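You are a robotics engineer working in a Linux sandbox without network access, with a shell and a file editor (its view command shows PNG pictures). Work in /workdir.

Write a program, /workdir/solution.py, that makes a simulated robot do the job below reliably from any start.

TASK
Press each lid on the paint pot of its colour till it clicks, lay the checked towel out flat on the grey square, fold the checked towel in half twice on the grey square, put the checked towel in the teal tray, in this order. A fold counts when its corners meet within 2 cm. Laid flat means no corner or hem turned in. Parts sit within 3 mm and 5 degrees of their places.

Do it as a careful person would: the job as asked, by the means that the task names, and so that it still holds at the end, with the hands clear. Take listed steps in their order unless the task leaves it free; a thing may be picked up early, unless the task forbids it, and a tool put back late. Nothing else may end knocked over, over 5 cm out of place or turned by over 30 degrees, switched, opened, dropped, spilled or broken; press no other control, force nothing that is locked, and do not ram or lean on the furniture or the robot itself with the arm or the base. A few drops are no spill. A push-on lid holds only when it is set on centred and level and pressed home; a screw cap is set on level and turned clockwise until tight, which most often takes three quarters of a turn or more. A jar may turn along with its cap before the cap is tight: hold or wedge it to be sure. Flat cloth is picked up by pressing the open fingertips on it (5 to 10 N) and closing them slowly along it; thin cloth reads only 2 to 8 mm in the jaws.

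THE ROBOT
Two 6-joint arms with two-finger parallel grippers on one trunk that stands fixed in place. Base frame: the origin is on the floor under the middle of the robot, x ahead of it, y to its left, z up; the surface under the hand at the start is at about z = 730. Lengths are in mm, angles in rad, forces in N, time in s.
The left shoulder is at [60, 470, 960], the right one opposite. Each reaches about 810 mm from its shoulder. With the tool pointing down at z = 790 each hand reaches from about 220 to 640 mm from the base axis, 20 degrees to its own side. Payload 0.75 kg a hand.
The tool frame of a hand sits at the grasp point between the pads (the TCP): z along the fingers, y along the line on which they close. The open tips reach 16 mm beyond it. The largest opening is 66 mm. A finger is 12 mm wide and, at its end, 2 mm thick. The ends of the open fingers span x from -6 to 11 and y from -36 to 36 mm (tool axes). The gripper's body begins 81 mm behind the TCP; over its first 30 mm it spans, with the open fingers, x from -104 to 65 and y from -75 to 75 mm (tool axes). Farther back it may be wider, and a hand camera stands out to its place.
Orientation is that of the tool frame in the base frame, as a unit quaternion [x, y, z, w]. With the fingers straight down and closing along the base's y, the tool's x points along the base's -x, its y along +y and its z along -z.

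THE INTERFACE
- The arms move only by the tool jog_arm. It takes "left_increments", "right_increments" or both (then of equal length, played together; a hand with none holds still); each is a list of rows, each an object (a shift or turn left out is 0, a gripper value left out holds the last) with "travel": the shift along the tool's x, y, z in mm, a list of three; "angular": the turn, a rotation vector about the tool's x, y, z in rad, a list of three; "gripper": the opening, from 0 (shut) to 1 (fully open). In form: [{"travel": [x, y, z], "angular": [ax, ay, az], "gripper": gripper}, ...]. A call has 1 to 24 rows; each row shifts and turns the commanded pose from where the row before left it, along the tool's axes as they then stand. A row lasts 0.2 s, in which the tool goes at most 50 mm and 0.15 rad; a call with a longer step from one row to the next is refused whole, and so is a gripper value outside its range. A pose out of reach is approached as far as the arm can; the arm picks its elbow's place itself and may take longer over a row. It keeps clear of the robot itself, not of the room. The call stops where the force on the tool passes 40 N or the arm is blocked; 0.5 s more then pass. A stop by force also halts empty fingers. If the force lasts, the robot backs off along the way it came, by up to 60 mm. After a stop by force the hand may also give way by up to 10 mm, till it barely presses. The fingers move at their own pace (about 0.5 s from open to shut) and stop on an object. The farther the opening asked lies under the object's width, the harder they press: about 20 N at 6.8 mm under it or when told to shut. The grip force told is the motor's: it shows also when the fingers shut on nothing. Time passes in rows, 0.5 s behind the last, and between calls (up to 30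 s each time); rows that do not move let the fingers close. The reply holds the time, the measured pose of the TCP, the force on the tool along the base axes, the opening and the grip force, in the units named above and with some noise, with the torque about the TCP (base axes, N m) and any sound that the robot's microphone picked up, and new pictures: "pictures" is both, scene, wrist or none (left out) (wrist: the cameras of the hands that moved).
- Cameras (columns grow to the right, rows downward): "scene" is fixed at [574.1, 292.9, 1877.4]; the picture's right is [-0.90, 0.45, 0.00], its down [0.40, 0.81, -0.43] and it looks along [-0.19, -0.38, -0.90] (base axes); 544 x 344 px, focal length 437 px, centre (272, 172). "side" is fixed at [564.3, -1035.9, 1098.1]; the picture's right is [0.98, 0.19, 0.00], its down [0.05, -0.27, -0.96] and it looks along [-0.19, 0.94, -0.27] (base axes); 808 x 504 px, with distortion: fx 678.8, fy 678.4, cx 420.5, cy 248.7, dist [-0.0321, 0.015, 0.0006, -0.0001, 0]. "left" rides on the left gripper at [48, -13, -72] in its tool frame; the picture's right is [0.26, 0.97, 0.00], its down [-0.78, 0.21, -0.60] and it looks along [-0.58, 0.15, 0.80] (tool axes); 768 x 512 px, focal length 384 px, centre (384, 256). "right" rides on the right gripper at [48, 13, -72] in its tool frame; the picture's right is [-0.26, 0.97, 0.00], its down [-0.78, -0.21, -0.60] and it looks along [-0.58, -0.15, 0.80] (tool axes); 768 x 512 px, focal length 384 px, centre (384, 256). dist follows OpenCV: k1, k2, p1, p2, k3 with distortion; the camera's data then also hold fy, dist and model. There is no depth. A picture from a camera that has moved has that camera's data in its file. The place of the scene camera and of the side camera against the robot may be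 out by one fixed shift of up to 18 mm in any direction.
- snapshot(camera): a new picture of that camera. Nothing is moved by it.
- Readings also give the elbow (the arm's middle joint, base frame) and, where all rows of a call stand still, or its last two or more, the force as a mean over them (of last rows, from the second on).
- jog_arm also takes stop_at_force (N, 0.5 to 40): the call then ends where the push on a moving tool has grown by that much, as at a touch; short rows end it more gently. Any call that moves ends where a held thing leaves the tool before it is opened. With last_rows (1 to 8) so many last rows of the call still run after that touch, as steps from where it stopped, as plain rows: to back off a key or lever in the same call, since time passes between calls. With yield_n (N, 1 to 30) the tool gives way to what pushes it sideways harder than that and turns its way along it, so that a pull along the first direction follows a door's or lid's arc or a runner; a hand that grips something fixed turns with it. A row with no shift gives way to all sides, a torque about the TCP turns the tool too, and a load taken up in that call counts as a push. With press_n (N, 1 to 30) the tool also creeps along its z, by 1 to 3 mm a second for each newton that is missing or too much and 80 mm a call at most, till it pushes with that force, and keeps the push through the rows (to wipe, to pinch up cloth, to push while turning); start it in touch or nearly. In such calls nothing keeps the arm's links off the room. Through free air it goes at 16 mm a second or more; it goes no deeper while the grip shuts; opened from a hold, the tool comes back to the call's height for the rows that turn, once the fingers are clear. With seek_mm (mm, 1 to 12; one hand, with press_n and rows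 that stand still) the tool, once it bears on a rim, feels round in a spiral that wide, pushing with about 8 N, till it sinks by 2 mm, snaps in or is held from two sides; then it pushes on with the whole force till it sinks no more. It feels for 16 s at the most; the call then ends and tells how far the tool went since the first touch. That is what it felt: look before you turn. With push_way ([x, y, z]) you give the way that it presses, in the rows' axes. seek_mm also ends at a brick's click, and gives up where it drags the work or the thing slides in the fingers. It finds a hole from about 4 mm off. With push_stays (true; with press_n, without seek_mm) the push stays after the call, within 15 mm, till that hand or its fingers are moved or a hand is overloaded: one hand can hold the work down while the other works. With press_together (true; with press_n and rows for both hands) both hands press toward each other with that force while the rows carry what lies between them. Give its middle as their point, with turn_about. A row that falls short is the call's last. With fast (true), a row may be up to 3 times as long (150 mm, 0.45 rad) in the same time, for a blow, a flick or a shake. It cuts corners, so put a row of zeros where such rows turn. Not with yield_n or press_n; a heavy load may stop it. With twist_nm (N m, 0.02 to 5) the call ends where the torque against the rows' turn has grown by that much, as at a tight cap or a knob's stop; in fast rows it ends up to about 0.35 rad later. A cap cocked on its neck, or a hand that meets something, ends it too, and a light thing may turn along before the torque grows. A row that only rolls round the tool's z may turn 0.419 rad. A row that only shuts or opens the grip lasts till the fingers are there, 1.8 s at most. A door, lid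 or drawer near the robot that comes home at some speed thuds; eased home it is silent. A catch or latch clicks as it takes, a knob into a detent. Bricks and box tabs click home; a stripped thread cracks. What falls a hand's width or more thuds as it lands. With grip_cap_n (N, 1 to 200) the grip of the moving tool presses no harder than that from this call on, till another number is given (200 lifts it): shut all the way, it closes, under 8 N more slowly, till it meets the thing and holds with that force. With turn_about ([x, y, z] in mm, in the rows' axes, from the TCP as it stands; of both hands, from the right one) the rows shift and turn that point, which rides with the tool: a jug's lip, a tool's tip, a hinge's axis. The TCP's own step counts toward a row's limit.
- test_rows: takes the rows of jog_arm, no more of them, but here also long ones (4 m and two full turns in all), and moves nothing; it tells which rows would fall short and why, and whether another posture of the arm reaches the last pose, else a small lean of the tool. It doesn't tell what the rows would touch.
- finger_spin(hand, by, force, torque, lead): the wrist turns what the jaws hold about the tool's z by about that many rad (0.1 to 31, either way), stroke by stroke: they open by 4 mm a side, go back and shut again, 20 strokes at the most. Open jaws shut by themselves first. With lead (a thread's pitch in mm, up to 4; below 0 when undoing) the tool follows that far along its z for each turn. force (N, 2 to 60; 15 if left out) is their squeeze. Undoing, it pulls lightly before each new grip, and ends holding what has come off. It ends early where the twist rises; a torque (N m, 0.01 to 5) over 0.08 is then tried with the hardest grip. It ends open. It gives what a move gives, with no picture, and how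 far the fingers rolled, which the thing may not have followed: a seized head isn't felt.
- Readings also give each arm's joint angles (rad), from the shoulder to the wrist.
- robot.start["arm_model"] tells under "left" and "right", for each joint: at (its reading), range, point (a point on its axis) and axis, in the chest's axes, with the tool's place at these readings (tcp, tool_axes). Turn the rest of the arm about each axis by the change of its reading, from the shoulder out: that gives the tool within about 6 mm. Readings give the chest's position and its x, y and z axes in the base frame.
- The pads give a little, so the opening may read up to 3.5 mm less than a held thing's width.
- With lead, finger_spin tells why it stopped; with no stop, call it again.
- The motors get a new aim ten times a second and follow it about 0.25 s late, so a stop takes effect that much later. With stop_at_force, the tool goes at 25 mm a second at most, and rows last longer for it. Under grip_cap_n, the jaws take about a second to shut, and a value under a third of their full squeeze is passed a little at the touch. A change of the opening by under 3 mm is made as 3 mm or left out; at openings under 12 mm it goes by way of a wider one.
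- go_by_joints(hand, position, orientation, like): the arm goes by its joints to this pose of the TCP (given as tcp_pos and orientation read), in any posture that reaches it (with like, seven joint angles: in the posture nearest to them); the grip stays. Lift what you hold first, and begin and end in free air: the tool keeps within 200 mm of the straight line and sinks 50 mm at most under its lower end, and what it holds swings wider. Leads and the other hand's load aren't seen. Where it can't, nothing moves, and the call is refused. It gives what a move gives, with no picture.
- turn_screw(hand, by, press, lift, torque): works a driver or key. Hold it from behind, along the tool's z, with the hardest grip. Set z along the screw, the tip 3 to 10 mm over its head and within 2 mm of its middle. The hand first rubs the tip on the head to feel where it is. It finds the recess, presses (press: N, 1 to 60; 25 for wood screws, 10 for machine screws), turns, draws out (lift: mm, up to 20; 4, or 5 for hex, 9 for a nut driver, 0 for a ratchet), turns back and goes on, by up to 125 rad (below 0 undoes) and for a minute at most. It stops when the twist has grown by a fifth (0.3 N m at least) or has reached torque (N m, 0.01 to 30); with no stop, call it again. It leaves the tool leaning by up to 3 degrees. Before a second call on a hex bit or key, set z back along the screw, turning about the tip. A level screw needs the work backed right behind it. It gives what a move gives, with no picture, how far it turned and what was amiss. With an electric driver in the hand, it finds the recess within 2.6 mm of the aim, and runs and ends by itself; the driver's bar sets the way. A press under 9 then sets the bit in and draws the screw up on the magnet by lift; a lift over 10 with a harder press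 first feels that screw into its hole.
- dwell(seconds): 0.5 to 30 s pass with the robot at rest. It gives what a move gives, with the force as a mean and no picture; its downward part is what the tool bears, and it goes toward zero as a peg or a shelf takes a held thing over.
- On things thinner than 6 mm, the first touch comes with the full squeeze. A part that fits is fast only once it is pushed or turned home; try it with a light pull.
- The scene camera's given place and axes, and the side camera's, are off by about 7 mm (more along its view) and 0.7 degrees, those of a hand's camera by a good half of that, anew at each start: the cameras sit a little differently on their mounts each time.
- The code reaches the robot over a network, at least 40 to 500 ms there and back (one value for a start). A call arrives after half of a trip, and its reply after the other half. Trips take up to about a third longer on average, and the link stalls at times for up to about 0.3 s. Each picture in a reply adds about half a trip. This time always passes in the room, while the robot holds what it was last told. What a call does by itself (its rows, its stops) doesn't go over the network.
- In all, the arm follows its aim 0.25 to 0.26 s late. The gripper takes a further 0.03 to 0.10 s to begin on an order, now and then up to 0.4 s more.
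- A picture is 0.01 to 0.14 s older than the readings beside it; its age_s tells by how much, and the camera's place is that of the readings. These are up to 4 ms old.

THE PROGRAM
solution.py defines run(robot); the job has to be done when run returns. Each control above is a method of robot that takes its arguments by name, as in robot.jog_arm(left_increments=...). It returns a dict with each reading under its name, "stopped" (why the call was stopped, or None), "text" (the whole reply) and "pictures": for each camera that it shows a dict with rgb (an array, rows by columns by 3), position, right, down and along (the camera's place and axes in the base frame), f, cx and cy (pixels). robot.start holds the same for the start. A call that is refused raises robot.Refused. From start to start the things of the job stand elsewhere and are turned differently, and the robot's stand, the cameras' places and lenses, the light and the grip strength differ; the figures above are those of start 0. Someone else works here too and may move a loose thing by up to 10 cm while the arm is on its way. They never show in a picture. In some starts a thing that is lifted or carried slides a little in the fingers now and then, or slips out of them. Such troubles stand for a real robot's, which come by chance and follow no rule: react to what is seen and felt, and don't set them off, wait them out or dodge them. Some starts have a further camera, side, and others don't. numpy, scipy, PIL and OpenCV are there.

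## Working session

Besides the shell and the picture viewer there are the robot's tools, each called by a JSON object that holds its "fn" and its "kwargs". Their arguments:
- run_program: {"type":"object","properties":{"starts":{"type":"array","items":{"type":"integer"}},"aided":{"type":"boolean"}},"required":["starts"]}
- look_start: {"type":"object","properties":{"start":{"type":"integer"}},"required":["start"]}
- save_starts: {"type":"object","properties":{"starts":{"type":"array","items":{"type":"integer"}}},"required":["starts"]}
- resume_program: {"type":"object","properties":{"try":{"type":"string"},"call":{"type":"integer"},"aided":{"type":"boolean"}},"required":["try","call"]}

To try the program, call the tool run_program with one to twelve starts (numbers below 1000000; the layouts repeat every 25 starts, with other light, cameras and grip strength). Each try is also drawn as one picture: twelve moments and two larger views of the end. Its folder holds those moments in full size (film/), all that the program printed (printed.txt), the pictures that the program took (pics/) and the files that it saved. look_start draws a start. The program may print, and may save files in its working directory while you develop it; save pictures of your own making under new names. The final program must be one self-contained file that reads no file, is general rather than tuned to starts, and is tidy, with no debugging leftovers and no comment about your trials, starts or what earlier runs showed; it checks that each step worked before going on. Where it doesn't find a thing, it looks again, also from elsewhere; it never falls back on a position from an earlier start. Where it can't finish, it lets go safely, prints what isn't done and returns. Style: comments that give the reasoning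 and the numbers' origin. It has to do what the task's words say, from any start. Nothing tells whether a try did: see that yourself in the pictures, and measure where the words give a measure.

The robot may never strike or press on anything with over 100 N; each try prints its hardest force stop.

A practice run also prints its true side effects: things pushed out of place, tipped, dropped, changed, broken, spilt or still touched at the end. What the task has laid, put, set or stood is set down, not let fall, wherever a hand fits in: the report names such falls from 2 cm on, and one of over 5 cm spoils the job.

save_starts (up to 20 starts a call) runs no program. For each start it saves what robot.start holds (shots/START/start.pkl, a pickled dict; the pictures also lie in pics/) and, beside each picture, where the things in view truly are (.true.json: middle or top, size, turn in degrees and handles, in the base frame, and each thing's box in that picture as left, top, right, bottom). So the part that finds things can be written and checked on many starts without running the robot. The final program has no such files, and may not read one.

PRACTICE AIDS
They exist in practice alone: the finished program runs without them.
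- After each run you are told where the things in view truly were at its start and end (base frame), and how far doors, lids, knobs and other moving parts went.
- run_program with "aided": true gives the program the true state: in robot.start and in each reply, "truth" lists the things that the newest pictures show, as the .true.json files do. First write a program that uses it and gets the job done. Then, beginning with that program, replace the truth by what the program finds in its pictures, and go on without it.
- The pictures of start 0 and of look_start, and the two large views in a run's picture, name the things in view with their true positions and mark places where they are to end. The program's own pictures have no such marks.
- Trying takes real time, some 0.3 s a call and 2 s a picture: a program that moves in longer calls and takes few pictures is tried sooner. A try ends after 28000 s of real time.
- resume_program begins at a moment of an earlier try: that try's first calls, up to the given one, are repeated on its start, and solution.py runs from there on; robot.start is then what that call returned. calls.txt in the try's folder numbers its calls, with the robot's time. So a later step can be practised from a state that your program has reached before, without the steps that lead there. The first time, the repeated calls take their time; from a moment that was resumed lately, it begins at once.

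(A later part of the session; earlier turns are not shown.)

```bash
cd /workdir; wc -l src/*; cat mk.py; cat src/h_job.py src/i_main.py
```

```text
   159 src/a_head.py
   353 src/b_arm.py
   167 src/c_square.py
   100 src/d_lidsee.py
   210 src/e_lids.py
   180 src/f_clothsee.py
   154 src/f_clothsee2.py
    33 src/f_tray.py
   309 src/g_towel.py
   620 src/h_job.py
    26 src/i_main.py
  2311 total
import sys,glob,pickle,re
args=sys.argv[1:]; extra=''
if '--from' in args:
    i=args.index('--from'); run=args[i+1]; del args[i:i+2]
    s=int(run.split('start')[1])%25
    d=pickle.load(open(f'/workdir/shots/{s}/start.pkl','rb'))
    st=[l for l in open(f'/workdir/runs/{run}/log.txt') if l.startswith('STATE')][0].split(' ',2)[2]
    extra=f"\nMODEL={d['arm_model']!r}\nSTATE={st}\ndef resumed(robot):\n    robot.start['arm_model']=MODEL; robot.start['chest position']=[0,0,960]\n    rig=Rig(robot); load_state(rig,STATE); save_state(rig); return rig\n"
parts=[open(p).read() for p in sorted(glob.glob('/workdir/src/*.py'))]
parts+= [open('/workdir/dev/devlog.py').read(),extra]+[open(p).read() for p in args]
s='\n'.join(parts); compile(s,'s','exec'); open('/workdir/solution.py','w').write(s)
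# ---------------------------------------------------------------- spreading, folding and putting away

# Until this time, in s, a towel that has come out badly is spread afresh; that takes up to 700 s more.
PATIENCE, AFRESH = 1200, 700
RUN = 290  # how far the hands must go to lay the towel's width without slack
EDGE = -22.0  # x, from the square's corner, of the counter's front edge
LANE = 95.0  # x, from the square's corner, of the line that the towel is drawn out along
# Where a hand looks for the towel: x and y from the square's corner, and yaw; the right hand looks right of y = -100.
SEARCHES = [(90, -60, -60), (150, 250, 0), (250, -200, 0), (100, -380, 0), (330, 350, 0)]
# The towel's outline: its sides, by how much these may be shorter and longer, and how far it may stray
# from its corners and from straight sides. The pleats that the hands leave make up to 15 mm of each.
# The outline shows gross faults only: the checks have to tell whether the corners lie right.
Shape = namedtuple("Shape", "size shorter longer dent wave")
SPREAD_OUT, FLAT = Shape(TOWEL, 45, 15, 35, 25), Shape(TOWEL, 18, 10, 16, 15)
HALF = Shape(TOWEL / (2, 1), 18, 16, 19, 16)
STACK, QUARTER = Shape(TOWEL / 2, 28, 28, 22, 18), Shape(TOWEL / 2, 12, 11, 14, 12)


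class Towel(Hands):
    """The towel's part of the job.

    Cloth is always laid by letting it hang and then dragging it while the hands sink. As its lowest
    edge touches down they sink by only 2 in 5, since a steeper descent tucks that edge under.
    """

    def __init__(self, rig):
        super().__init__(rig)
        self.moved = False  # off the lids
        self.last_grips, self.lays, self.pulls, self.sweeps, self.flips = [], 0, 0, 0, 0  # of the spreading so far
        self.insets = None  # the margins of the checks at the flat towel's near left corner
        self.misses = 0  # pinches that missed a layer of the folded towel
        self.touches = 0  # put to the folded towel to tidy it
        self.tried = 0  # the last step made, of folding, folding again and putting away
        self.steps_done = 0  # of laying flat and these three

    def run(self):
        """Look, and do the step that the towel's shape calls for; after one that went wrong, spread it afresh."""
        self.find_tray()
        outline = self.find((130, 330) if self.moved else None)
        while self.rig.time < PATIENCE + AFRESH:
            where = self.step(outline)
            if self.steps_done == 4:
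                return
            self.let_go()
            truth_towel(self.rig, 'step%d' % self.tried)
            outline = self.find(where)
        raise Unfinished("the towel does not come out neatly")

    def step(self, outline):
        """Judge the last step and make the next; gives where the towel is then to be looked for."""
        late = self.rig.time > PATIENCE
        if self.tried >= 2 and self.has_shape(outline, STACK):
            stored, in_tray = self.tray.outside(outline.edge).max() < 0, self.tray.middle - self.rig.corner
            if (stored or self.tried == 2) and self.tidy(outline, stored):
                return in_tray if stored else (100, 100)
            if self.tried == 2 and self.lies_as(outline, QUARTER) and self.is_neat(outline, 15):
                self.steps_done = 3
            if stored and self.steps_done == 3 and self.is_neat(outline, 17):
                self.steps_done = 4
                return in_tray
            if stored and late:
                raise Unfinished("the towel lies in the tray, but not neatly folded")
            if not stored and (self.steps_done == 3 or late):
                self.tried, self.touches = 3, 1
                return in_tray if self.put_away(outline) else (100, 80)
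        if self.tried >= 1 and self.lies_as(outline, HALF) and self.ends_meet(outline):
            self.steps_done, self.tried, self.touches = 2, 2, 0
            self.fold_across(outline)
            return 100, 130
        bent = self.bent_corners(outline, 12 if self.sweeps < 2 else 15.5 + 3 * self.flips + 6 * late)
        if self.lies_as(outline, FLAT) and outline.area > 0.984 * TOWEL.prod() and not bent:
            self.steps_done, self.tried = 1, 1
            self.lays, self.pulls, self.sweeps, self.flips, self.misses = 0, 0, 0, 0, 0
            self.fold_lengthwise(outline)
            return 110, 230
        folded = self.tried >= 2 and outline.area < TOWEL.prod() / 3
        self.steps_done, self.tried = 0, 0
        self.spread(outline, bent, folded)
        return 150, 230

    def find(self, where=None):
        """The towel's whole outline with the hands clear of it, looking first where it is expected."""
        for x, y, yaw in ([] if where is None else [(*where, 0)]) + SEARCHES:
            stored = self.tray.outside(self.spot(x, y)) < -50
            arm, other = (self.right, self.left) if y < -100 or stored else (self.left, self.right)
            self.park(other)
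            outline = self.outline(arm, self.spot(x, y), yaw)
            if outline.area > 8000:  # half of the tightest heap; the paint set can look like a few checks
                return outline
        raise Unfinished("the towel is not to be seen")

    def find_tray(self):
        self.park(self.right)
        if self.rig.scene_corner is not None:
            self.tray = find_tray(self.rig.overview(), self.rig.corner) or self.tray
        for x, y in ((330, -170), (250, -50), (330, -300)):
            if self.tray is None:
                self.tray = find_tray(self.view_of(self.right, self.spot(x, y), 450, 0), self.rig.corner)
        if self.tray is None:
            raise Unfinished("the tray is not to be seen")
        say('TRAY', self.tray[0] - self.rig.corner, bearing(self.tray[1]))

    def has_shape(self, outline, shape):
        corners, dent, wave = outline.quadrangle()
        off = np.linalg.norm(np.roll(corners, -1, 0) - corners, axis=1) - np.tile(sorted(shape.size)[::-1], 2)
        place = outline.edge - self.rig.corner
        if abs(off).max() < 60: say('SHAPE', shape.size, 'off', off, 'dent %.1f wave %.1f area %.2f' % (dent, wave, outline.area / shape.size.prod()), place.min(0), place.max(0))
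        return -shape.shorter < off.min() and off.max() < shape.longer and dent < shape.dent and wave < shape.wave

    def on_square(self, outline):
        place = outline.edge - self.rig.corner
        return place.min() > -2 and np.all(place < SQUARE + 2)

    def lies_as(self, outline, shape):
        return self.has_shape(outline, shape) and self.on_square(outline)

    def read_insets(self, outline):
        right, left = (side.mean(0) for side in self.ends(outline))
        self.insets = outline.checks.insets((right + left) / 2, unit(left - right))

    def corner_of(self, outline, left, far):
        """A corner of the outline, and the ways from it along the long side and the short one."""
        ends = self.ends(outline)
        point = ends[left][far]
        along = unit(ends[1 - left][far] - point)
        return point, np.array([along, across(along) * np.sign(across(along) @ (ends[left][1 - far] - point))])

    def insets_at(self, left, far):
        return np.where((left, not far), self.insets, BOTH_MARGINS - self.insets)

    def bent_corners(self, outline, most):
        """The corners of a spread towel that are not flat, each as where it should be, the way inward, and its dent.

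        Each is seen at 30 degrees from outside. A flat one then falls short of where the checks put it
        by under 9 mm, and one that stands up by about its height.
        """
        bent = outline.bent_corners() if self.has_shape(outline, SPREAD_OUT) else []
        if bent or not self.lies_as(outline, FLAT):
            return bent
        self.read_insets(outline)
        for left, far in product((1, 0), (0, 1)):
            point, ways = self.corner_of(outline, left, far)
            seen = self.outline(self.left if left else self.right, point + (-110, 25) @ ways, bearing(ways[0]), 380, 1)
            if not (seen.found and seen.value(morph(seen.seen, cv2.MORPH_ERODE, 22), point)):
                say('UNSEEN')
                seen = outline
            point = seen.checks.corner_near(point, ways, self.insets_at(left, far))
            say('DENT', left, far, round(seen.dent(point), 1))
            if seen.dent(point) > most:
                bent.append((point, unit(ways.sum(0)), seen.dent(point)))
        return bent

    def ends_meet(self, outline):
        """Whether the corners of the doubled towel lie on each other. The top layer is what was the far half."""
        for left in (0, 1):
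            point, ways = self.corner_of(outline, left, 1)
            lag = ways @ (outline.checks.corner_near(point + (4, 10) @ ways, ways, self.insets_at(left, 1)) - point)
            # The two layers add up to the towel's width less 4 mm for the bend: that tells of the one underneath.
            width = np.ptp(outline.edge[abs((outline.edge - point) @ ways[0] - 60) < 25] @ ways[1])
            hidden = 2 * width - lag[1] - (TOWEL[0] - 4)
            say('ENDS', left, lag, 'hidden %.0f' % hidden)
            if norm(lag) > 15 or hidden > 12:
                return False
        return True

    def lag(self, outline):
        """Of the towel folded twice: the corner at which its own four meet, the ways along its sides from there,
        and how far the top layer's corner lies along these. That layer is the outer one, which is what lags."""
        point, ways = self.corner_of(outline, 0, 1)
        edge = outline.edge[np.linalg.norm(outline.edge - point - 20 * ways[1], axis=1).argmin()]
        point = point + (edge - point) @ ways[0] * ways[0]
        return point, ways, ways @ (outline.checks.corner_near(point + (14, 7) @ ways, ways, self.insets_at(1, 0)) - point)

    def is_neat(self, outline, most):
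        _, ways, lag = self.lag(outline)
        say('NEAT', lag, 'even %.2f' % outline.checks.evenness(ways))
        return norm(lag) < most and outline.checks.evenness(ways) > 0.75

    def margin(self):
        """y for the towel's right hem: on the square, and clear of the tray, which may jut onto it."""
        return next((y for y in range(22, 150, 4)
                     if self.tray.outside(self.rig.corner + np.linspace((0, y), (320, y), 30)).min() > 15), 150)

    @staticmethod
    def reaches(arm, tip):
        return arm.distance(tip.point + 45 * tip.inward) < REACH + 12

    def bring_onto_square(self, outline):
        self.drag(outline, self.rig.corner + (25, self.margin()) - outline.edge.min(0))

    def bring_near(self, outline, point):
        """Drag the towel by the least that brings point within the right hand's reach, but not onto the tray or off the counter."""
        shifts = np.mgrid[-120:41:5, -180:1:5].reshape(2, -1).T
        edges = outline.edge[::10] + shifts[:, None]
        faults = (3 * (self.right.distance(point + shifts) - REACH + 10), 10 - self.tray.outside(edges).min(1),
                  self.rig.corner[0] + EDGE + 12 - edges[..., 0].min(1))
        self.drag(outline, shifts[(np.linalg.norm(shifts, axis=1) + 3 * np.maximum(faults, 0).sum(0)).argmin()].astype(float))

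    def plan_lay(self, away, gap, full):
        """For a lay away from the robot or towards it: the right hand's start and end, and the left's bearing from it.

        Where the tray or the right arm's reach leave no room for the whole run, a slanting lay may have it.
        """
        corner, best = self.rig.corner, (np.inf,)
        ends = corner + np.mgrid[0:401:8, -100:201:8].reshape(2, -1).T
        for line, run in product(range(65, 116, 5), range(full, 179, -20)):
            side = heading(line)
            way = across(side) * (-1 if away else 1)
            lefts, starts = ends + gap * side, ends - run * way
            towel = ends[:, None] + [a * side + b * way for a in (-30, gap + 30) for b in (36, -239)]
            right_hem = ends[:, None] - 30 * side - np.outer(np.arange(-36, run - 20, 20), way)
            faults = (self.right.distance(ends) - REACH, self.left.distance(lefts) - REACH,
                      self.right.distance(starts) - HIGH_REACH,
                      265 - np.minimum(ends, lefts)[:, 0],  # any nearer, and the hands would meet the robot's bench
                      np.maximum(ends, lefts)[:, 0] - (corner[0] + SILL - 92),  # the finger rail is 75 to each side
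                      max(200, corner[0] - 35) - np.minimum(starts, starts + gap * side)[:, 0],  # the cloth hangs clear of it
                      # The hand leans near the tray, so that the roots of its fingers have to clear the rim too.
                      42 - self.tray.outside(ends), 35 - self.tray.outside(ends - (20, 30)),
                      8 - self.tray.outside(right_hem).min(1))
            off_square = np.maximum(corner + 10 - towel, 0).max(1).sum(1)
            costs = (10 * np.maximum(faults, 0).sum(0) + full - run + 1.5 * abs(line - 90) + 0.3 * off_square
                     + 0.1 * self.right.distance(towel[:, :2]).max(1))
            k = costs.argmin()
            if costs[k] < best[0]:
                best = costs[k], starts[k] - corner, ends[k] - corner, line
        return best[1:]

    # ---- spreading

    def take_to_square(self):
        """Take the towel off a lid, if that has not been done yet; tells whether it was taken now."""
        if self.moved:
            return False
        self.find_tray()
        for _ in range(4):
            if not self.moved:
                self.draw_out(self.find())
                self.let_go()
        self.park(self.left)
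        return True

    def spread(self, outline, bent, folded):
        """One move towards a flat towel: pull it straight if it is nearly so, lay it by a hem if one shows, else bare one."""
        hems = [(right, left) for right, left in outline.checks.whole_hems() if unit(left.point - right.point)[1] > 0.3]
        say('HEMS', round(outline.area / TOWEL.prod(), 2), len(hems), 'pulls', self.pulls, 'lays', self.lays)
< truncated lines 270-408 >
...hes(arm, long):
                way = unit(held - long.point)
                self.twist[holder] += wrap(bearing(line) - bearing(-way))
                if self.take(arm, long, long.along if isinstance(long, Corner) else way):
                    self.lay_by_hem(True, sure=isinstance(long, Corner) or isinstance(self.taken[arm], Corner))
                return
            else:
                return

    def take_hem(self, right, left):
        way = unit(left.point - right.point)
        self.park(self.right)
        return self.take(self.left, left, -way) and self.take(self.right, right, way)

    def lay_by_hem(self, near, over=False, sure=True):
        """Hang the towel from both ends of a long hem and lay it out, with the same face up as the hem has now or turned over.

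        The pleats run along the hem; slanting ones would leave ridges across the towel. Beyond them a strip
        hangs down, which the drag would tuck under: so the hands stay above it until the end.
        Unless it is sure that they hold a hem, the towel may hang far longer, and is kept away from the counter's edge.
        """
        if not (self.lift(120) and self.carry({self.right: 90, self.left: -90}, [(140, 75, 300)], min(self.gap() - 10, 290))):
            return
        gap = self.stretch(350)
        truth_towel(self.rig, 'hem')
        if over:
            self.lay_on_counter(not near, gap, smooth=False)
        elif near and sure and self.rig.corner[0] + EDGE > BENCH_X + 20:
            self.lay_over_edge(gap)
        else:
            self.lay_on_counter(near, gap)

    def lay_over_edge(self, gap):
        """Lay the towel towards the robot and drop the strip past the counter's edge: drawn back over that, it comes out flat."""
        corner, ways = self.rig.corner, {self.right: 90, self.left: -90}
        end = max(EDGE - 10, BENCH_X + 18 - corner[0])
        y = min(self.margin() + 30, 385 - gap - corner[1])  # farther left, the hand would meet its own arm's base
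        start = self.in_reach(end + RUN + 30, y, (-1, 0), HIGH_REACH)[0]
        say('LAY', True, start, end, y, 'back', 'E', 'farther', 0)
        # The other hem hangs 220 low under the hands, and a little lower between them. The tilt keeps the hands off the bench.
        if (self.carry(ways, [(start, y, 245), (start - 75, y, 205)], gap, 20)
                and self.carry(ways, [(end, y, 36)], gap, 20, tilt=25)):
            self.let_go(self.left, opening=24)  # the right hand holds on, lest the towel slide to the floor
            truth_towel(self.rig, 'laid')
            outline = self.outline(self.left, self.spot(110, y + gap / 2), most=1)
            body = outline.points[outline.points[:, 0] > corner[0] + 90] - corner
            say('BODY', len(body) * CELL ** 2 // 100, body.mean(0) if len(body) else '', y + gap / 2)
            if len(body) * CELL ** 2 > 10000:
                shift = vec(TOWEL[0] + 28 - np.percentile(body[:, 0], 97), self.margin() + 30 - y)
                self.drag(outline, shift, corner + (70, body[:, 1].mean()))
                return
        self.lift(120)

    def lay_on_counter(self, near, gap, smooth=True):
        """Lay the towel out; the hands come down backwards, so that the strip slides out, and smooth their pleats."""
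        start, end, line = self.plan_lay(not near, gap, RUN + 30)
        ways, way = {self.right: line, self.left: line + 180}, unit(end - start)
        farther = max(0, round(norm(end - start)) - RUN)
        end = end - (JAWS / 2 + farther) * way
        say('LAY', near, start, end, line, 'back', 15, 'farther', farther)
        if (self.carry(ways, [(*start, 245), (*(start + 75 * way), 205), (*(end + 15 * way), 34)], gap, 20)
                and smooth and self.carry(ways, [(*end, 7)], gap, 10)):
            truth_towel(self.rig, 'laid')
            self.smooth_down({self.left: JAWS / 2 * way + 2 * heading(line),
                              self.right: JAWS / 2 * way - 2 * heading(line)}, farther)

    def flatten(self, outline, bent):
        """Sweep corners flat that are bent upward: the cloth keeps a crease, even as it hangs."""
        for corner, inward, dent in bent:
            pin = corner + np.clip(2 * dent + 25, 58, 78) * inward  # inside the tip, even if that lies right back
            arm, other = (self.left, self.right) if self.left.distance(pin) < 570 else (self.right, self.left)
            say('SWEEP', arm.name, corner - self.rig.corner, dent)
            if arm.distance(pin) > REACH + 12:
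                self.sweeps -= 0.5
                self.bring_near(outline, pin)
                return
            self.park(other)
            self.unhook(arm, pin, -inward, OPEN, -2, 4)

    def turn_over(self, outline):
        """A corner that no sweep gets flat is bent downward: turned over, it points up."""
        right, left = (side[0] for side in self.ends(outline))
        way = unit(left - right)
        say('FLIP')
        if self.take_hem(Tip(right, unit(way - across(way)), 90), Tip(left, unit(-way - across(way)), 90)):
            self.lay_by_hem(True, over=True)

    def pull_straight(self, shorter, longer):
        """The right hand pins the shorter diagonal and the left draws its other end out, till no slack is left in it."""
        (pin, end), (other, _) = shorter, longer
        way, slack = unit(end.point - pin.point), norm(TOWEL) - norm(end.point - pin.point)
        # Both press close to their corners, so as to be outside any fold.
        point = self.rig.corner + self.in_reach(*(pin.point + 32 * pin.inward - self.rig.corner),
                                                unit(other.point - pin.point))
        say('PULL', point - self.rig.corner, end.point - self.rig.corner, 'slack', slack, 'other', norm(TOWEL) - norm(other.point - _.point))
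        options = [(abs(lean) + abs(yaw) / 10, tool(self.right.bearing(point) + yaw, lean))
                   for lean in range(-48, 49, 4) for yaw in range(-150, 151, 30)]
        self.touch(self.right, point, self.rig.best_axes(self.right, at(point, TABLE), options), 14, 9, 2)
        self.rig.press(self.right, [{}], 9, push_stays=True)
        self.slide(self.left, end.point + 32 * end.inward, (max(slack, 0) + 6) * way, 14, 2)
        self.withdraw(self.right)

    # ---- folding

    @staticmethod
    def ends(outline):
        """The right and the left short side of the towel's outline, each as its near and its far corner."""
        corners = outline.quadrangle()[0]
        sides = sorted((corners[[1, 2]], corners[[3, 0]]), key=lambda side: side[:, 1].sum())
        return [side[side[:, 0].argsort()] for side in sides]

    def along(self, arm, point, way):
        """Axes for a pleat along way, as nearly as the arm's reach allows."""
        return self.rig.best_axes(arm, at(point, TABLE), [(abs(lean) + 2 * abs(twist), tool(bearing(way) + twist, lean))
                                                          for lean in range(-48, 49, 3) for twist in range(-24, 25, 8)])

    def raise_middle(self, arm, point, way, side, phase):
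        """Raise a pleat along way on the towel's middle line near point, aiming by the stripes; gives the hand's axes."""
        axes = self.along(arm, point, way)
        self.hover(arm, point, axes, JAWS)
        off = Outline([self.rig.look(arm)], self.rig.corner, self.tray).checks.off_middle(point, side, phase)
        self.pinch(arm, point - off * side, axes)
        say('MIDDLE', arm.name, 'first %.1f tip %.1f' % (off, (arm.tip[:2] - point) @ side + off))
        truth_towel(self.rig, 'pinched')
        return axes

    def fold_lengthwise(self, outline):
        """Lift the towel by its long middle line, so that both halves hang alike, and lay it down doubled."""
        right, left = (side.mean(0) for side in self.ends(outline))
        if self.right.distance(right + 35 * unit(left - right)) > REACH + 12:
            self.bring_near(outline, right + 35 * unit(left - right))
            outline = self.find((130, 210))
            right, left = (side.mean(0) for side in self.ends(outline))
        way, ways = unit(left - right), {self.right: 90, self.left: -90}
        phase = outline.checks.phase((right + left) / 2, across(way))
        say('HALFWAY', phase)
        self.park(self.right)
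        right, left, side = right + 35 * way, left - 35 * way, across(way)
        # A leaning hand gathers up to 30 mm more from one side than from the other, an upright one under 10.
        helped = self.right.distance(right) > 580
        if helped:
            self.raise_middle(self.left, right, -way, side, phase)
            right = self.left.tip[:2]
            self.rig.grip([self.left], 20)
            self.withdraw(self.left)
            truth_towel(self.rig, 'standing')
        if not self.caught(self.left, self.raise_middle(self.left, left, -way, side, phase), bearing(-way)):
            return
        if helped:
            axes = self.along(self.right, right, way)
            self.touch(self.right, right, axes, 34, 5)
            debug_view(self, self.right)
            self.rig.move({self.right: (self.right.tip + 4 * UP, axes)})
            self.rig.grip([self.right], 0, grip_cap_n=SQUEEZE)
            truth_towel(self.rig, 'grabbed')
        else:
            axes = self.raise_middle(self.right, right, way, side, phase)
        if not (self.caught(self.right, axes, bearing(way)) and self.lift(140)):
            return
        truth_towel(self.rig, 'hanging')
        y, gap = self.margin() + 42, self.gap()
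        start = self.in_reach(310, y, (-1, 0), HIGH_REACH)[0]
        end = max(55, 268 - self.rig.corner[0])  # any nearer, and the hands would meet the robot's bench
        # Less the pleat in the jaws, each half hangs 115 low.
        if self.carry(ways, [(start, y, 132), (start + 0.52 * (end - start), y, 80), (end, y, 9)], gap, 15):
            self.rig.grip(self.twist, 14)  # the pleat would stay standing: push it over
            self.rig.move({arm: [(arm.tip + (-22, 0, rise), arm.pose()[1]) for rise in (2, 16)] for arm in ways}, step=12)
            self.rig.grip(ways, 44)
            self.withdraw(*ways)

    def fold_across(self, outline):
        """Take the left end of the doubled towel over to its right end; held off its middle, it would roll up."""
        right, left = (side.mean(0) for side in self.ends(outline))
        way = unit(right - left)
        self.park(self.right)
        depth = 44 + 5 * (self.misses % 3)
        if not self.pinch_edge(self.left, left - (3, 0), way, depth, 2):  # the soft arm creeps outward as it presses
            self.misses += 1
            return
        start = self.left.tip[:2] - self.rig.corner
        # It ends as far inside the one end as it began inside the other, and 5 mm on: the outer layer has the longer bend.
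        end = start + (norm(right - left) - 2 * depth + 5) * way
        arc = [(*(start + share * (end - start)), height) for share, height in ((0.15, 80), (0.5, 140), (0.8, 90), (1, 22))]
        if self.carry({self.left: bearing(way)}, arc, step=18):
            self.let_go(opening=30)
            truth_towel(self.rig, 'hooked')
            self.unhook(self.left, self.rig.corner + end - 32 * way, way, OPEN)

    def tidy(self, outline, stored):
        """Bring the towel that is folded twice back onto the square, or its top layer up to the corner; tells whether it did."""
        point, ways, lag = self.lag(outline)
        say('LAG', lag, stored, self.touches)
        arm, pin = self.right if stored else self.left, point + (9, 22) @ ways  # on the bare strip of the lower layers
        if not stored and not self.on_square(outline) and self.touches < 5:
            self.bring_onto_square(outline)
        elif lag[0] > 6 and norm(lag) > (13 if stored else 10) and self.touches < 3 and arm.distance(pin) < REACH:
            # The checks tell 4 mm less than the true lag, for the edge is curled.
            self.draw_on(arm, pin, unit((lag + (12, -4)) @ ways), norm(lag) - 2, 4 + self.touches, TRAY_FLOOR * stored)
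        else:
            return False
        self.touches += 1
        return True

    # ---- putting away

    def put_away(self, outline):
        """Draw the folded towel into the tray by the corner where its own four meet, so that these cannot part.

        Tells whether it has been carried there.
        """
        right, left = self.ends(outline)
        way = unit(left.mean(0) - right.mean(0))
        edge = right[1] + 35 * unit(right[0] - right[1])
        place = edge + 48 * way - self.rig.corner
        shift = self.in_reach(*place, (-0.3, -0.95), 560) - place  # for this pinch the right hand must be upright
        if shift.any():
            edge = edge + self.slide(self.left, np.mean([right, left], (0, 1)), shift, OPEN, 4)
        self.park(self.left)
        self.find_tray()
        if not self.pinch_edge(self.right, edge, way, 48 + 4 * (self.misses % 3), 4):
            self.misses += 1
            return False
        truth_towel(self.rig, 'pinched3')
        middle, along = self.tray.middle - self.rig.corner, self.tray.way
        # In the end the pinch lies 40 mm beyond the tray's middle and 50 to its right; the towel trails aslant
        # behind it. The side that droops from the pinch clears the rim at 125 mm up, and is drawn out first.
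        ways = np.array([across(along), along])
        start, end = self.right.tip[:2] - self.rig.corner, middle - (40, 50) @ ways
        descent = [(*(end + back @ ways), height) for *back, height in ((108, 100, 125), (25, 50, 68), (0, 0, 22))]
        if (self.carry({self.right: bearing(way)}, [(*start, 60), (*(0.85 * start + 0.15 * end), 125)], step=18)
                and self.carry({self.right: bearing(along)}, descent, step=15)):
            self.let_go(opening=44)
            truth_towel(self.rig, 'released')
            self.unhook(self.right, self.rig.corner + end + 12 * along, -along, 56, TRAY_FLOOR)
        self.find_tray()
        return True


# ---------------------------------------------------------------- the job

TOWEL_STEPS = ["lay the towel flat", "fold it in half", "fold it again", "put it in the tray"]


def run(robot):
    rig = Rig(robot)
    towel, lids = Towel(rig), None
    try:
        calibrate(rig)
        save_state(rig)
        lids = Lids(rig, towel)
        lids.run()
        say('LIDS DONE')
        towel.run()
        print("Done: the lids are on, and the towel lies folded in the tray.")
    except (Unfinished, robot.Refused) as reason:
        say('UNFINISHED', reason)
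        steps = ["press on the %s lid" % colour for colour in PAINTS if lids is None or colour not in lids.closed]
        print("Stopped, since %s. Not done: %s." % (reason, "; ".join(steps + TOWEL_STEPS[towel.steps_done:])))
    if lids is not None:
        towel.let_go()
        lids.let_go()
        for arm in (rig.left, rig.right):
            towel.park(arm)
```

```bash
cd /workdir; cat src/g_towel.py
```

```text
# ---------------------------------------------------------------- handling cloth

SIGHT = unit(vec(-0.26, 0, 1.04))  # the middle of the part of the picture that the fingers leave free
JAWS = 50.0  # the opening that a pinch begins with; from under 40 the stiff cloth raises no pleat
# How far from its shoulder a hand can work on the counter, and how far it can carry things 130 mm or more above it.
REACH, HIGH_REACH = 665.0, 738.0
FARTHEST = 900.0  # and how far it can look, leaning by 50 degrees
SQUEEZE = 16.0  # with a set force the jaws close on against the friction of the counter; without, they stall


class Hands:
    """Looking at cloth, pinching it, carrying it and letting it go."""

    def __init__(self, rig):
        self.rig, self.left, self.right = rig, rig.left, rig.right
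        self.tray = None
        self.twist = {}  # for each hand that holds cloth: its yaw less the bearing that the cloth has from it
        self.taken = {}  # the tip that each hand took last

    def spot(self, x, y, height=0.0):
        return at(self.rig.corner + (x, y), TABLE + height)

    def in_reach(self, x, y, way, reach=REACH):
        """x and y from the square's corner, moved along way until the right hand reaches them."""
        place = vec(x, y)
        while self.right.distance(self.spot(*place)) > reach and norm(place - (x, y)) < 300:
            place += 5 * vec(*way)
        return place

    def park(self, arm):
        tip = self.spot(70, 520, 270) if arm is self.left else self.spot(70, -330, 250)
        if norm(arm.tip - tip) > 30:
            self.rig.travel(arm, *arm.reaching(tip), width=OPEN)

    def view_of(self, arm, point, distance, yaw):
        """A picture with point in the free part, from as straight above as the arm reaches."""
        poses = []
        point = point[:2] - max(0, arm.distance(point) - FARTHEST) * heading(arm.bearing(point))
        for lean in range(0, 51, 5):
            axes = tool(yaw, lean, arm.bearing(point))
            tip = at(point, TABLE) - axes @ (LENS + distance * SIGHT)
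            poses.append((min(self.rig.room(arm, tip, axes), 20), -lean, tip, axes))
            if poses[-1][0] == 20:
                break
        self.rig.travel(arm, *max(poses, key=lambda pose: pose[:2])[2:], height=TABLE + 90, width=OPEN)
        return self.rig.look(arm)

    def outline(self, arm, point, yaw=0.0, distance=470, most=4):
        """Look at point, and on from there until all of the towel is seen."""
        views = []
        while point is not None and len(views) < most:
            views.append(self.view_of(arm, point, distance, yaw))
            outline = Outline(views, self.rig.corner, self.tray)
            point = outline.beyond([other.tip for other in self.twist])
        debug(outline, views)
        return outline

    # ---- taking hold

    def hover(self, arm, middle, axes, opening, above=0.0):
        tip = at(middle, TABLE + 45 + above)
        if norm(arm.tip - tip) > 25 or abs(arm.width - opening) > 3 or norm(rotvec(axes.T @ arm.pose()[1])) > 0.1:
            self.rig.travel(arm, tip, axes, height=TABLE + 90, width=opening)

    def touch(self, arm, middle, axes, opening, force, above=0.0):
        """Bring the fingertips down on cloth and press; from 4 mm above a single layer the press finds it."""
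        self.hover(arm, middle, axes, opening, above)
        for height, step in ((15, 12), (4, 8)):
            if self.rig.move({arm: (at(middle, TABLE + height + above), axes)}, step=step, stop_at_force=16)["stopped"]:
                break
        self.rig.press(arm, [{}] * 4, force)

    @staticmethod
    def stroke(arm, shift, widths):
        """Rows that shift the hand along the counter in even steps, one for each opening (None keeps the last)."""
        travel = (arm.pose()[1].T @ at(shift / len(widths), 0)).tolist()
        return [{"travel": travel} if width is None else {"travel": travel, "gripper": width / OPEN} for width in widths]

    def pinch(self, arm, middle, axes):
        """Press both fingertips on the cloth and shut them."""
        self.touch(arm, middle, axes, JAWS, 8)
        self.rig.press(arm, [{"gripper": 0.0}, {}, {}], 8, grip_cap_n=SQUEEZE)

    def astride(self, arm, point, way, roll):
        """Axes with the jaws along way, and the finger that lies behind set lower by roll."""
        options = [(abs(lean) + abs(wrap(yaw - arm.bearing(point))) / 10,
                    turn(at(-across(way), 0) * np.radians(roll)) @ tool(yaw, lean))
                   for yaw in bearing(way) + vec(-90, 90) for lean in range(-48, 49, 4)]
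        return self.rig.best_axes(arm, at(point, TABLE), options)

    def pinch_edge(self, arm, edge, inward, depth, layers):
        """Pinch all layers at an edge: one finger pins them depth inside it, the other shoves them up from the counter.

        A plain pinch takes the top layer alone. If this one misses a layer, the edge is laid flat again.
        """
        opening = depth + 10
        axes = self.astride(arm, edge + depth * inward, inward, 3 + layers)  # the roll makes up for the layers' height
        self.touch(arm, edge + (depth - opening / 2) * inward, axes, opening, 9, 2)
        # As the jaws shut the hand follows, so that the inner finger stands still.
        rows = self.stroke(arm, (opening / 2 - 2) * inward, [*np.linspace(opening, 14, 8)[1:], 0, 0])
        jammed = self.rig.press(arm, [{}] * 3 + rows, 9, grip_cap_n=SQUEEZE)["stopped"]
        self.rig.press(arm, [{"gripper": 0.0}, {}, {}], 9)
        for _ in range(2):
            if arm.width > layers + 6:  # one layer is wedged across the jaws and the rest are loose: bite again
                say('WEDGED', arm.width)
                jammed = True
                self.rig.press(arm, [{"gripper": 26 / OPEN}, {}, {}, {"gripper": 0.0}, {}, {}, {}], 9)
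        # Each layer reads 1.1 mm, or twice that where it is doubled; after a jam only that proves that all are in.
        if self.caught(arm, axes, bearing(inward)) and (1.6 if jammed else 0.9) * layers < arm.width < layers + 6:
            return True
        self.let_go(arm, opening=30)
        self.unhook(arm, edge + (depth + 6) * inward, -inward, OPEN)
        return False

    def caught(self, arm, axes, way):
        """Lift a pinch off the counter, and note how it holds the cloth if it does."""
        self.rig.move({arm: (arm.tip + 16 * UP, axes)}, step=10, width=0)
        say('PINCH', arm.name, arm.tip[:2] - self.rig.corner, 'twist', int(wrap(tilt_and_yaw(axes)[1] - way)), arm.width, arm.squeeze)
        if self.holds(arm):
            self.twist[arm] = wrap(tilt_and_yaw(axes)[1] - way)
        return arm in self.twist

    @staticmethod
    def holds(*arms):
        """A pleat reads from 1.5 mm for one layer to 14 for four."""
        return all(0.8 < arm.width < 20 for arm in arms)

    def hold_for(self, arm, outline, wish, way):
        """The hand's pose for a pinch near wish, its pleat along way if that can be. Both fingers have to find cloth."""
        inside = morph(outline.mask, cv2.MORPH_ERODE, 4)
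        shifts = np.mgrid[-24:25:2, -24:25:2].reshape(2, -1).T
        other = (self.right if arm is self.left else self.left).hulls()[2]
        options, middles = [], {}
        for twist in (1 if arm is self.left else -1) * np.arange(-45, 121, 15):  # the wrist can keep these on the way
            yaw = way + twist
            feet = np.array([jaw * (JAWS / 2) * across(heading(yaw)) + end * heading(yaw)
                             for jaw in (-1, 1) for end in (-3, 3)])
            costs = np.linalg.norm(shifts, axis=1) + 50 * ~outline.value(inside, (wish + shifts)[:, None] + feet).all(1)
            for lean in range(-49, 50, 7):
                axes = tool(yaw, lean)
                hull = at(wish, TABLE) + HULL @ axes.T
                apart = np.linalg.norm(hull[:, None] - other, axis=2).min()
                under_sill = hull[:, 0].max() - (self.rig.corner[0] + SILL - 15)  # it could not be lifted from there
                middles[id(axes)] = wish + shifts[costs.argmin()]
                options.append((costs.min() + 25 * abs(np.sin(np.radians(twist))) + abs(twist) / 20 + abs(lean) / 3
                                + 2 * max(0, 70 - apart) + 6 * max(0, under_sill), axes))
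        axes = self.rig.best_axes(arm, at(wish, TABLE), options)
        return middles[id(axes)], axes

    def take(self, arm, tip, hem=None):
        """Look at a tip from nearby, for it may have been moved, and pinch it; deeper at each try.

        With the direction of a hem, the pleat runs along that and has to be of one layer.
        """
        for deeper in (0, 7, 14):
            towards = arm.bearing(tip.point)
            yaw = towards + np.clip(wrap(bearing(tip.inward) - towards), -120, 120)
            outline = self.outline(arm, tip.point + 20 * tip.inward, yaw, 260, 1)
            near = [other for other in outline.handles() if norm(other.point - tip.point) < 50]
            if not near and (hem is not None or not outline.covers(tip.point + 43 * tip.inward)):
                return False
            tip = min(near, key=lambda other: norm(other.point - tip.point) + 3 * other.error, default=tip)
            if hem is None:  # any nearer to the tip, and that stays bent
                way, wish = bearing(tip.inward), tip.point + (43 + deeper) * tip.inward
            else:
                side = across(hem) * np.sign(across(hem) @ tip.inward)
                way, wish = bearing(hem), tip.point + (30 + deeper) * hem + (36 + deeper / 2) * side
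            middle, axes = self.hold_for(arm, outline, wish, way)
            say('TIP', tip.point - self.rig.corner, type(tip).__name__, int(way), 'hem' if hem is not None else '', 'shift', middle - wish)
            self.pinch(arm, middle, axes)
            if self.caught(arm, axes, way):
                if hem is None or arm.width < 3.8 or deeper:
                    self.taken[arm] = tip
                    return True
                self.let_go(arm)
        return False

    # ---- sliding

    def slide(self, arm, point, shift, opening, above=0.0):
        """Press the open fingertips on the cloth and draw it along; pressed layers slide as one. Gives how far it went."""
        options = [(abs(lean) + abs(aside) / 3, tool(bearing(shift) + half + aside, lean))
                   for lean in range(-45, 46, 3) for half in (0, 180) for aside in (-30, 0, 30)]
        self.touch(arm, point, self.rig.best_axes(arm, at(point + shift, TABLE), options), opening, 6, above)
        if self.twist:  # a hand that still holds the cloth lets go only now that it is pinned
            self.rig.press(arm, [{}], 6, push_stays=True)
            self.let_go(opening=24)
        start, shift = arm.tip, shift + 6 * unit(shift)  # the soft arm stays that much behind
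        self.rig.press(arm, self.stroke(arm, shift, [None] * int(2 + norm(shift) / 12)) + [{}], 6)
        shift = (arm.tip - start)[:2]
        self.withdraw(arm)
        return shift

    def draw_on(self, arm, pin, inward, length, roll, above):
        """One finger pins the lower layers at pin, and the other draws the top layer towards it by length."""
        opening = length + 14  # across so short a span the lower layers do not buckle
        self.touch(arm, pin + opening / 2 * inward, self.astride(arm, pin, inward, roll), opening, 8, 5 + above)
        debug_view(self, arm)
        self.rig.press(arm, self.stroke(arm, -length / 2 * inward, np.linspace(opening, 14, 4)[1:]) + [{}, {}], 8,
                       grip_cap_n=SQUEEZE)
        debug_view(self, arm)
        self.withdraw(arm)

    def drag(self, outline, shift, middle=None):
        """Draw the towel along from just inside its leading edge, straight ahead of its middle so that it does not turn."""
        way = unit(shift)
        ray = (outline.points.mean(0) if middle is None else middle) + np.outer(np.arange(0, 300, 3), way)
        feet = ray[:, None] + np.outer((-1, 1), OPEN / 2 * across(way))
        good = outline.value(morph(outline.mask, cv2.MORPH_ERODE, 20), feet).all(1)
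        good &= self.tray.outside(np.hstack([feet, feet + shift])).min(1) > 25
        good &= (ray + shift)[:, 0] > BENCH_X + 50
        if not self.twist:
            self.park(self.right)
        self.slide(self.left, ray[np.flatnonzero(good).max(initial=0)], shift, OPEN, 2)

    # ---- carrying

    def held(self, arm, tip, way):
        """A pose at tip in which the held cloth has the bearing way; level if near the counter."""
        yaw, towards = way + self.twist[arm], arm.bearing(tip)
        if tip[2] < TABLE + 12 and abs(wrap(yaw - towards)) < ROLL:
            return self.rig.level(arm, tip, yaw)
        pose = arm.reaching(tip, yaw)
        if self.rig.room(arm, *pose) > 12:
            return pose
        yaw = tilt_and_yaw(pose[1])[1]
        return tip, self.rig.best_axes(arm, tip, [(abs(lean) + abs(aside) / 7, tool(yaw, lean, towards + aside))
                                                  for lean in range(-20, 66, 5) for aside in range(-40, 41, 20)])

    def carry(self, ways, stations, gap=0.0, step=25, tilt=0.0):
        """Carry the cloth through stations (x, y, height), with the fingertips swung towards the robot by tilt.

        ways gives the cloth's bearing from each hand; a second hand keeps gap from the first, that way.
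        """
        offset, swing = gap * heading(next(iter(ways.values()))), turn(vec(0, np.radians(tilt), 0))
        for *place, height in stations:
            poses = {arm: self.held(arm, self.spot(*(place + k * offset), height), way)
                     for k, (arm, way) in enumerate(ways.items())}
            if tilt:
                poses = {arm: (tip, arm.eased(tip - TIP * swing @ axes[:, 2], swing @ axes, EASY_STRETCH)[1])
                         for arm, (tip, axes) in poses.items()}
            if not self.shift(poses, step):
                return False
        return True

    def shift(self, poses, step):
        """Move the hands that hold cloth; tells whether they got there and still hold it."""
        for _ in range(4):  # a pleat that settles in the jaws stops the call just as one that leaves them
            stopped = self.rig.move(poses, step=step)["stopped"]
            if not stopped or "left the tool" not in stopped or not self.holds(*poses):
                break
        return not stopped and self.holds(*poses)

    def lift(self, height):
        return self.shift({arm: (at(arm.tip, TABLE + height), arm.pose()[1]) for arm in self.twist}, 25)

    def gap(self):
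        return norm(self.left.tip - self.right.tip)

    def stretch(self, most):
        """Draw the hands apart until the cloth between them is taut, and give the gap at which it just is."""
        arms, pulls = (self.left, self.right), []
        while self.gap() < most and self.holds(*arms) and len(pulls) < 30:
            way = unit(self.left.tip - self.right.tip)
            self.rig.move({arm: (arm.tip + side * 6 * way, arm.pose()[1]) for arm, side in zip(arms, (1, -1))}, step=6)
            pulls.append((self.right.force - self.left.force) @ way)
            if pulls[-1] > min(min(pulls) + 5, 22):  # the least pull read is the joints' friction
                break
        say('TAUT', round(self.gap()), np.array(pulls))
        return self.gap() - 5

    # ---- letting go

    def smooth_down(self, shifts, farther=0.0):
        """Open the fingers while they press and shift outward, which draws each pleat flat; then draw on farther."""
        for arm, shift in shifts.items():
            self.rig.press(arm, [{}] * 4, 7)
            rows = self.stroke(arm, shift, [*np.linspace(0, JAWS, 5)[1:], None])
            if farther:
                rows += self.stroke(arm, farther * unit(shift), [None] * 4)
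            self.rig.press(arm, rows + [{}], 7, push_stays=True, grip_cap_n=200)
        self.withdraw(*shifts)

    def unhook(self, arm, point, outward, opening, above=0.0, roll=6):
        """An edge stays bent back after a pinch: one finger pins the cloth at point, the other sweeps the edge flat."""
        self.touch(arm, point, self.astride(arm, point, outward, roll), 0, 8, 5 + above)
        self.rig.press(arm, self.stroke(arm, opening / 2 * outward, np.linspace(0, opening, 5)[1:]) + [{}, {}], 8,
                       grip_cap_n=200)
        self.withdraw(arm)

    def let_go(self, *arms, opening=JAWS):
        """Set down what these hands hold, or all hands, and open them."""
        arms = arms or list(self.twist)
        ways = {arm: tilt_and_yaw(arm.pose()[1])[1] - self.twist[arm]
                for arm in arms if arm in self.twist and self.holds(arm) and arm.tip[2] > TABLE + 50}
        if ways:
            # Cloth that hangs in front of the counter would slide to the floor: it is first lifted back over it.
            onward = vec(max(0, self.rig.corner[0] + 120 - min(arm.tip[0] for arm in ways)), 0)
            self.rig.move({arm: [self.held(arm, at(arm.tip[:2] + onward, TABLE + height), way)
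                                 for height in ((430, 35) if onward[0] > 60 else (35,))]
                           for arm, way in ways.items()}, step=25, stop_at_force=20)
        if arms:
            self.rig.grip(arms, opening)
            self.withdraw(*arms)

    def withdraw(self, *arms):
        self.rig.move({arm: (arm.tip + 70 * UP, arm.pose()[1]) for arm in arms}, step=20)
        for arm in arms:
            self.twist.pop(arm, None)
```

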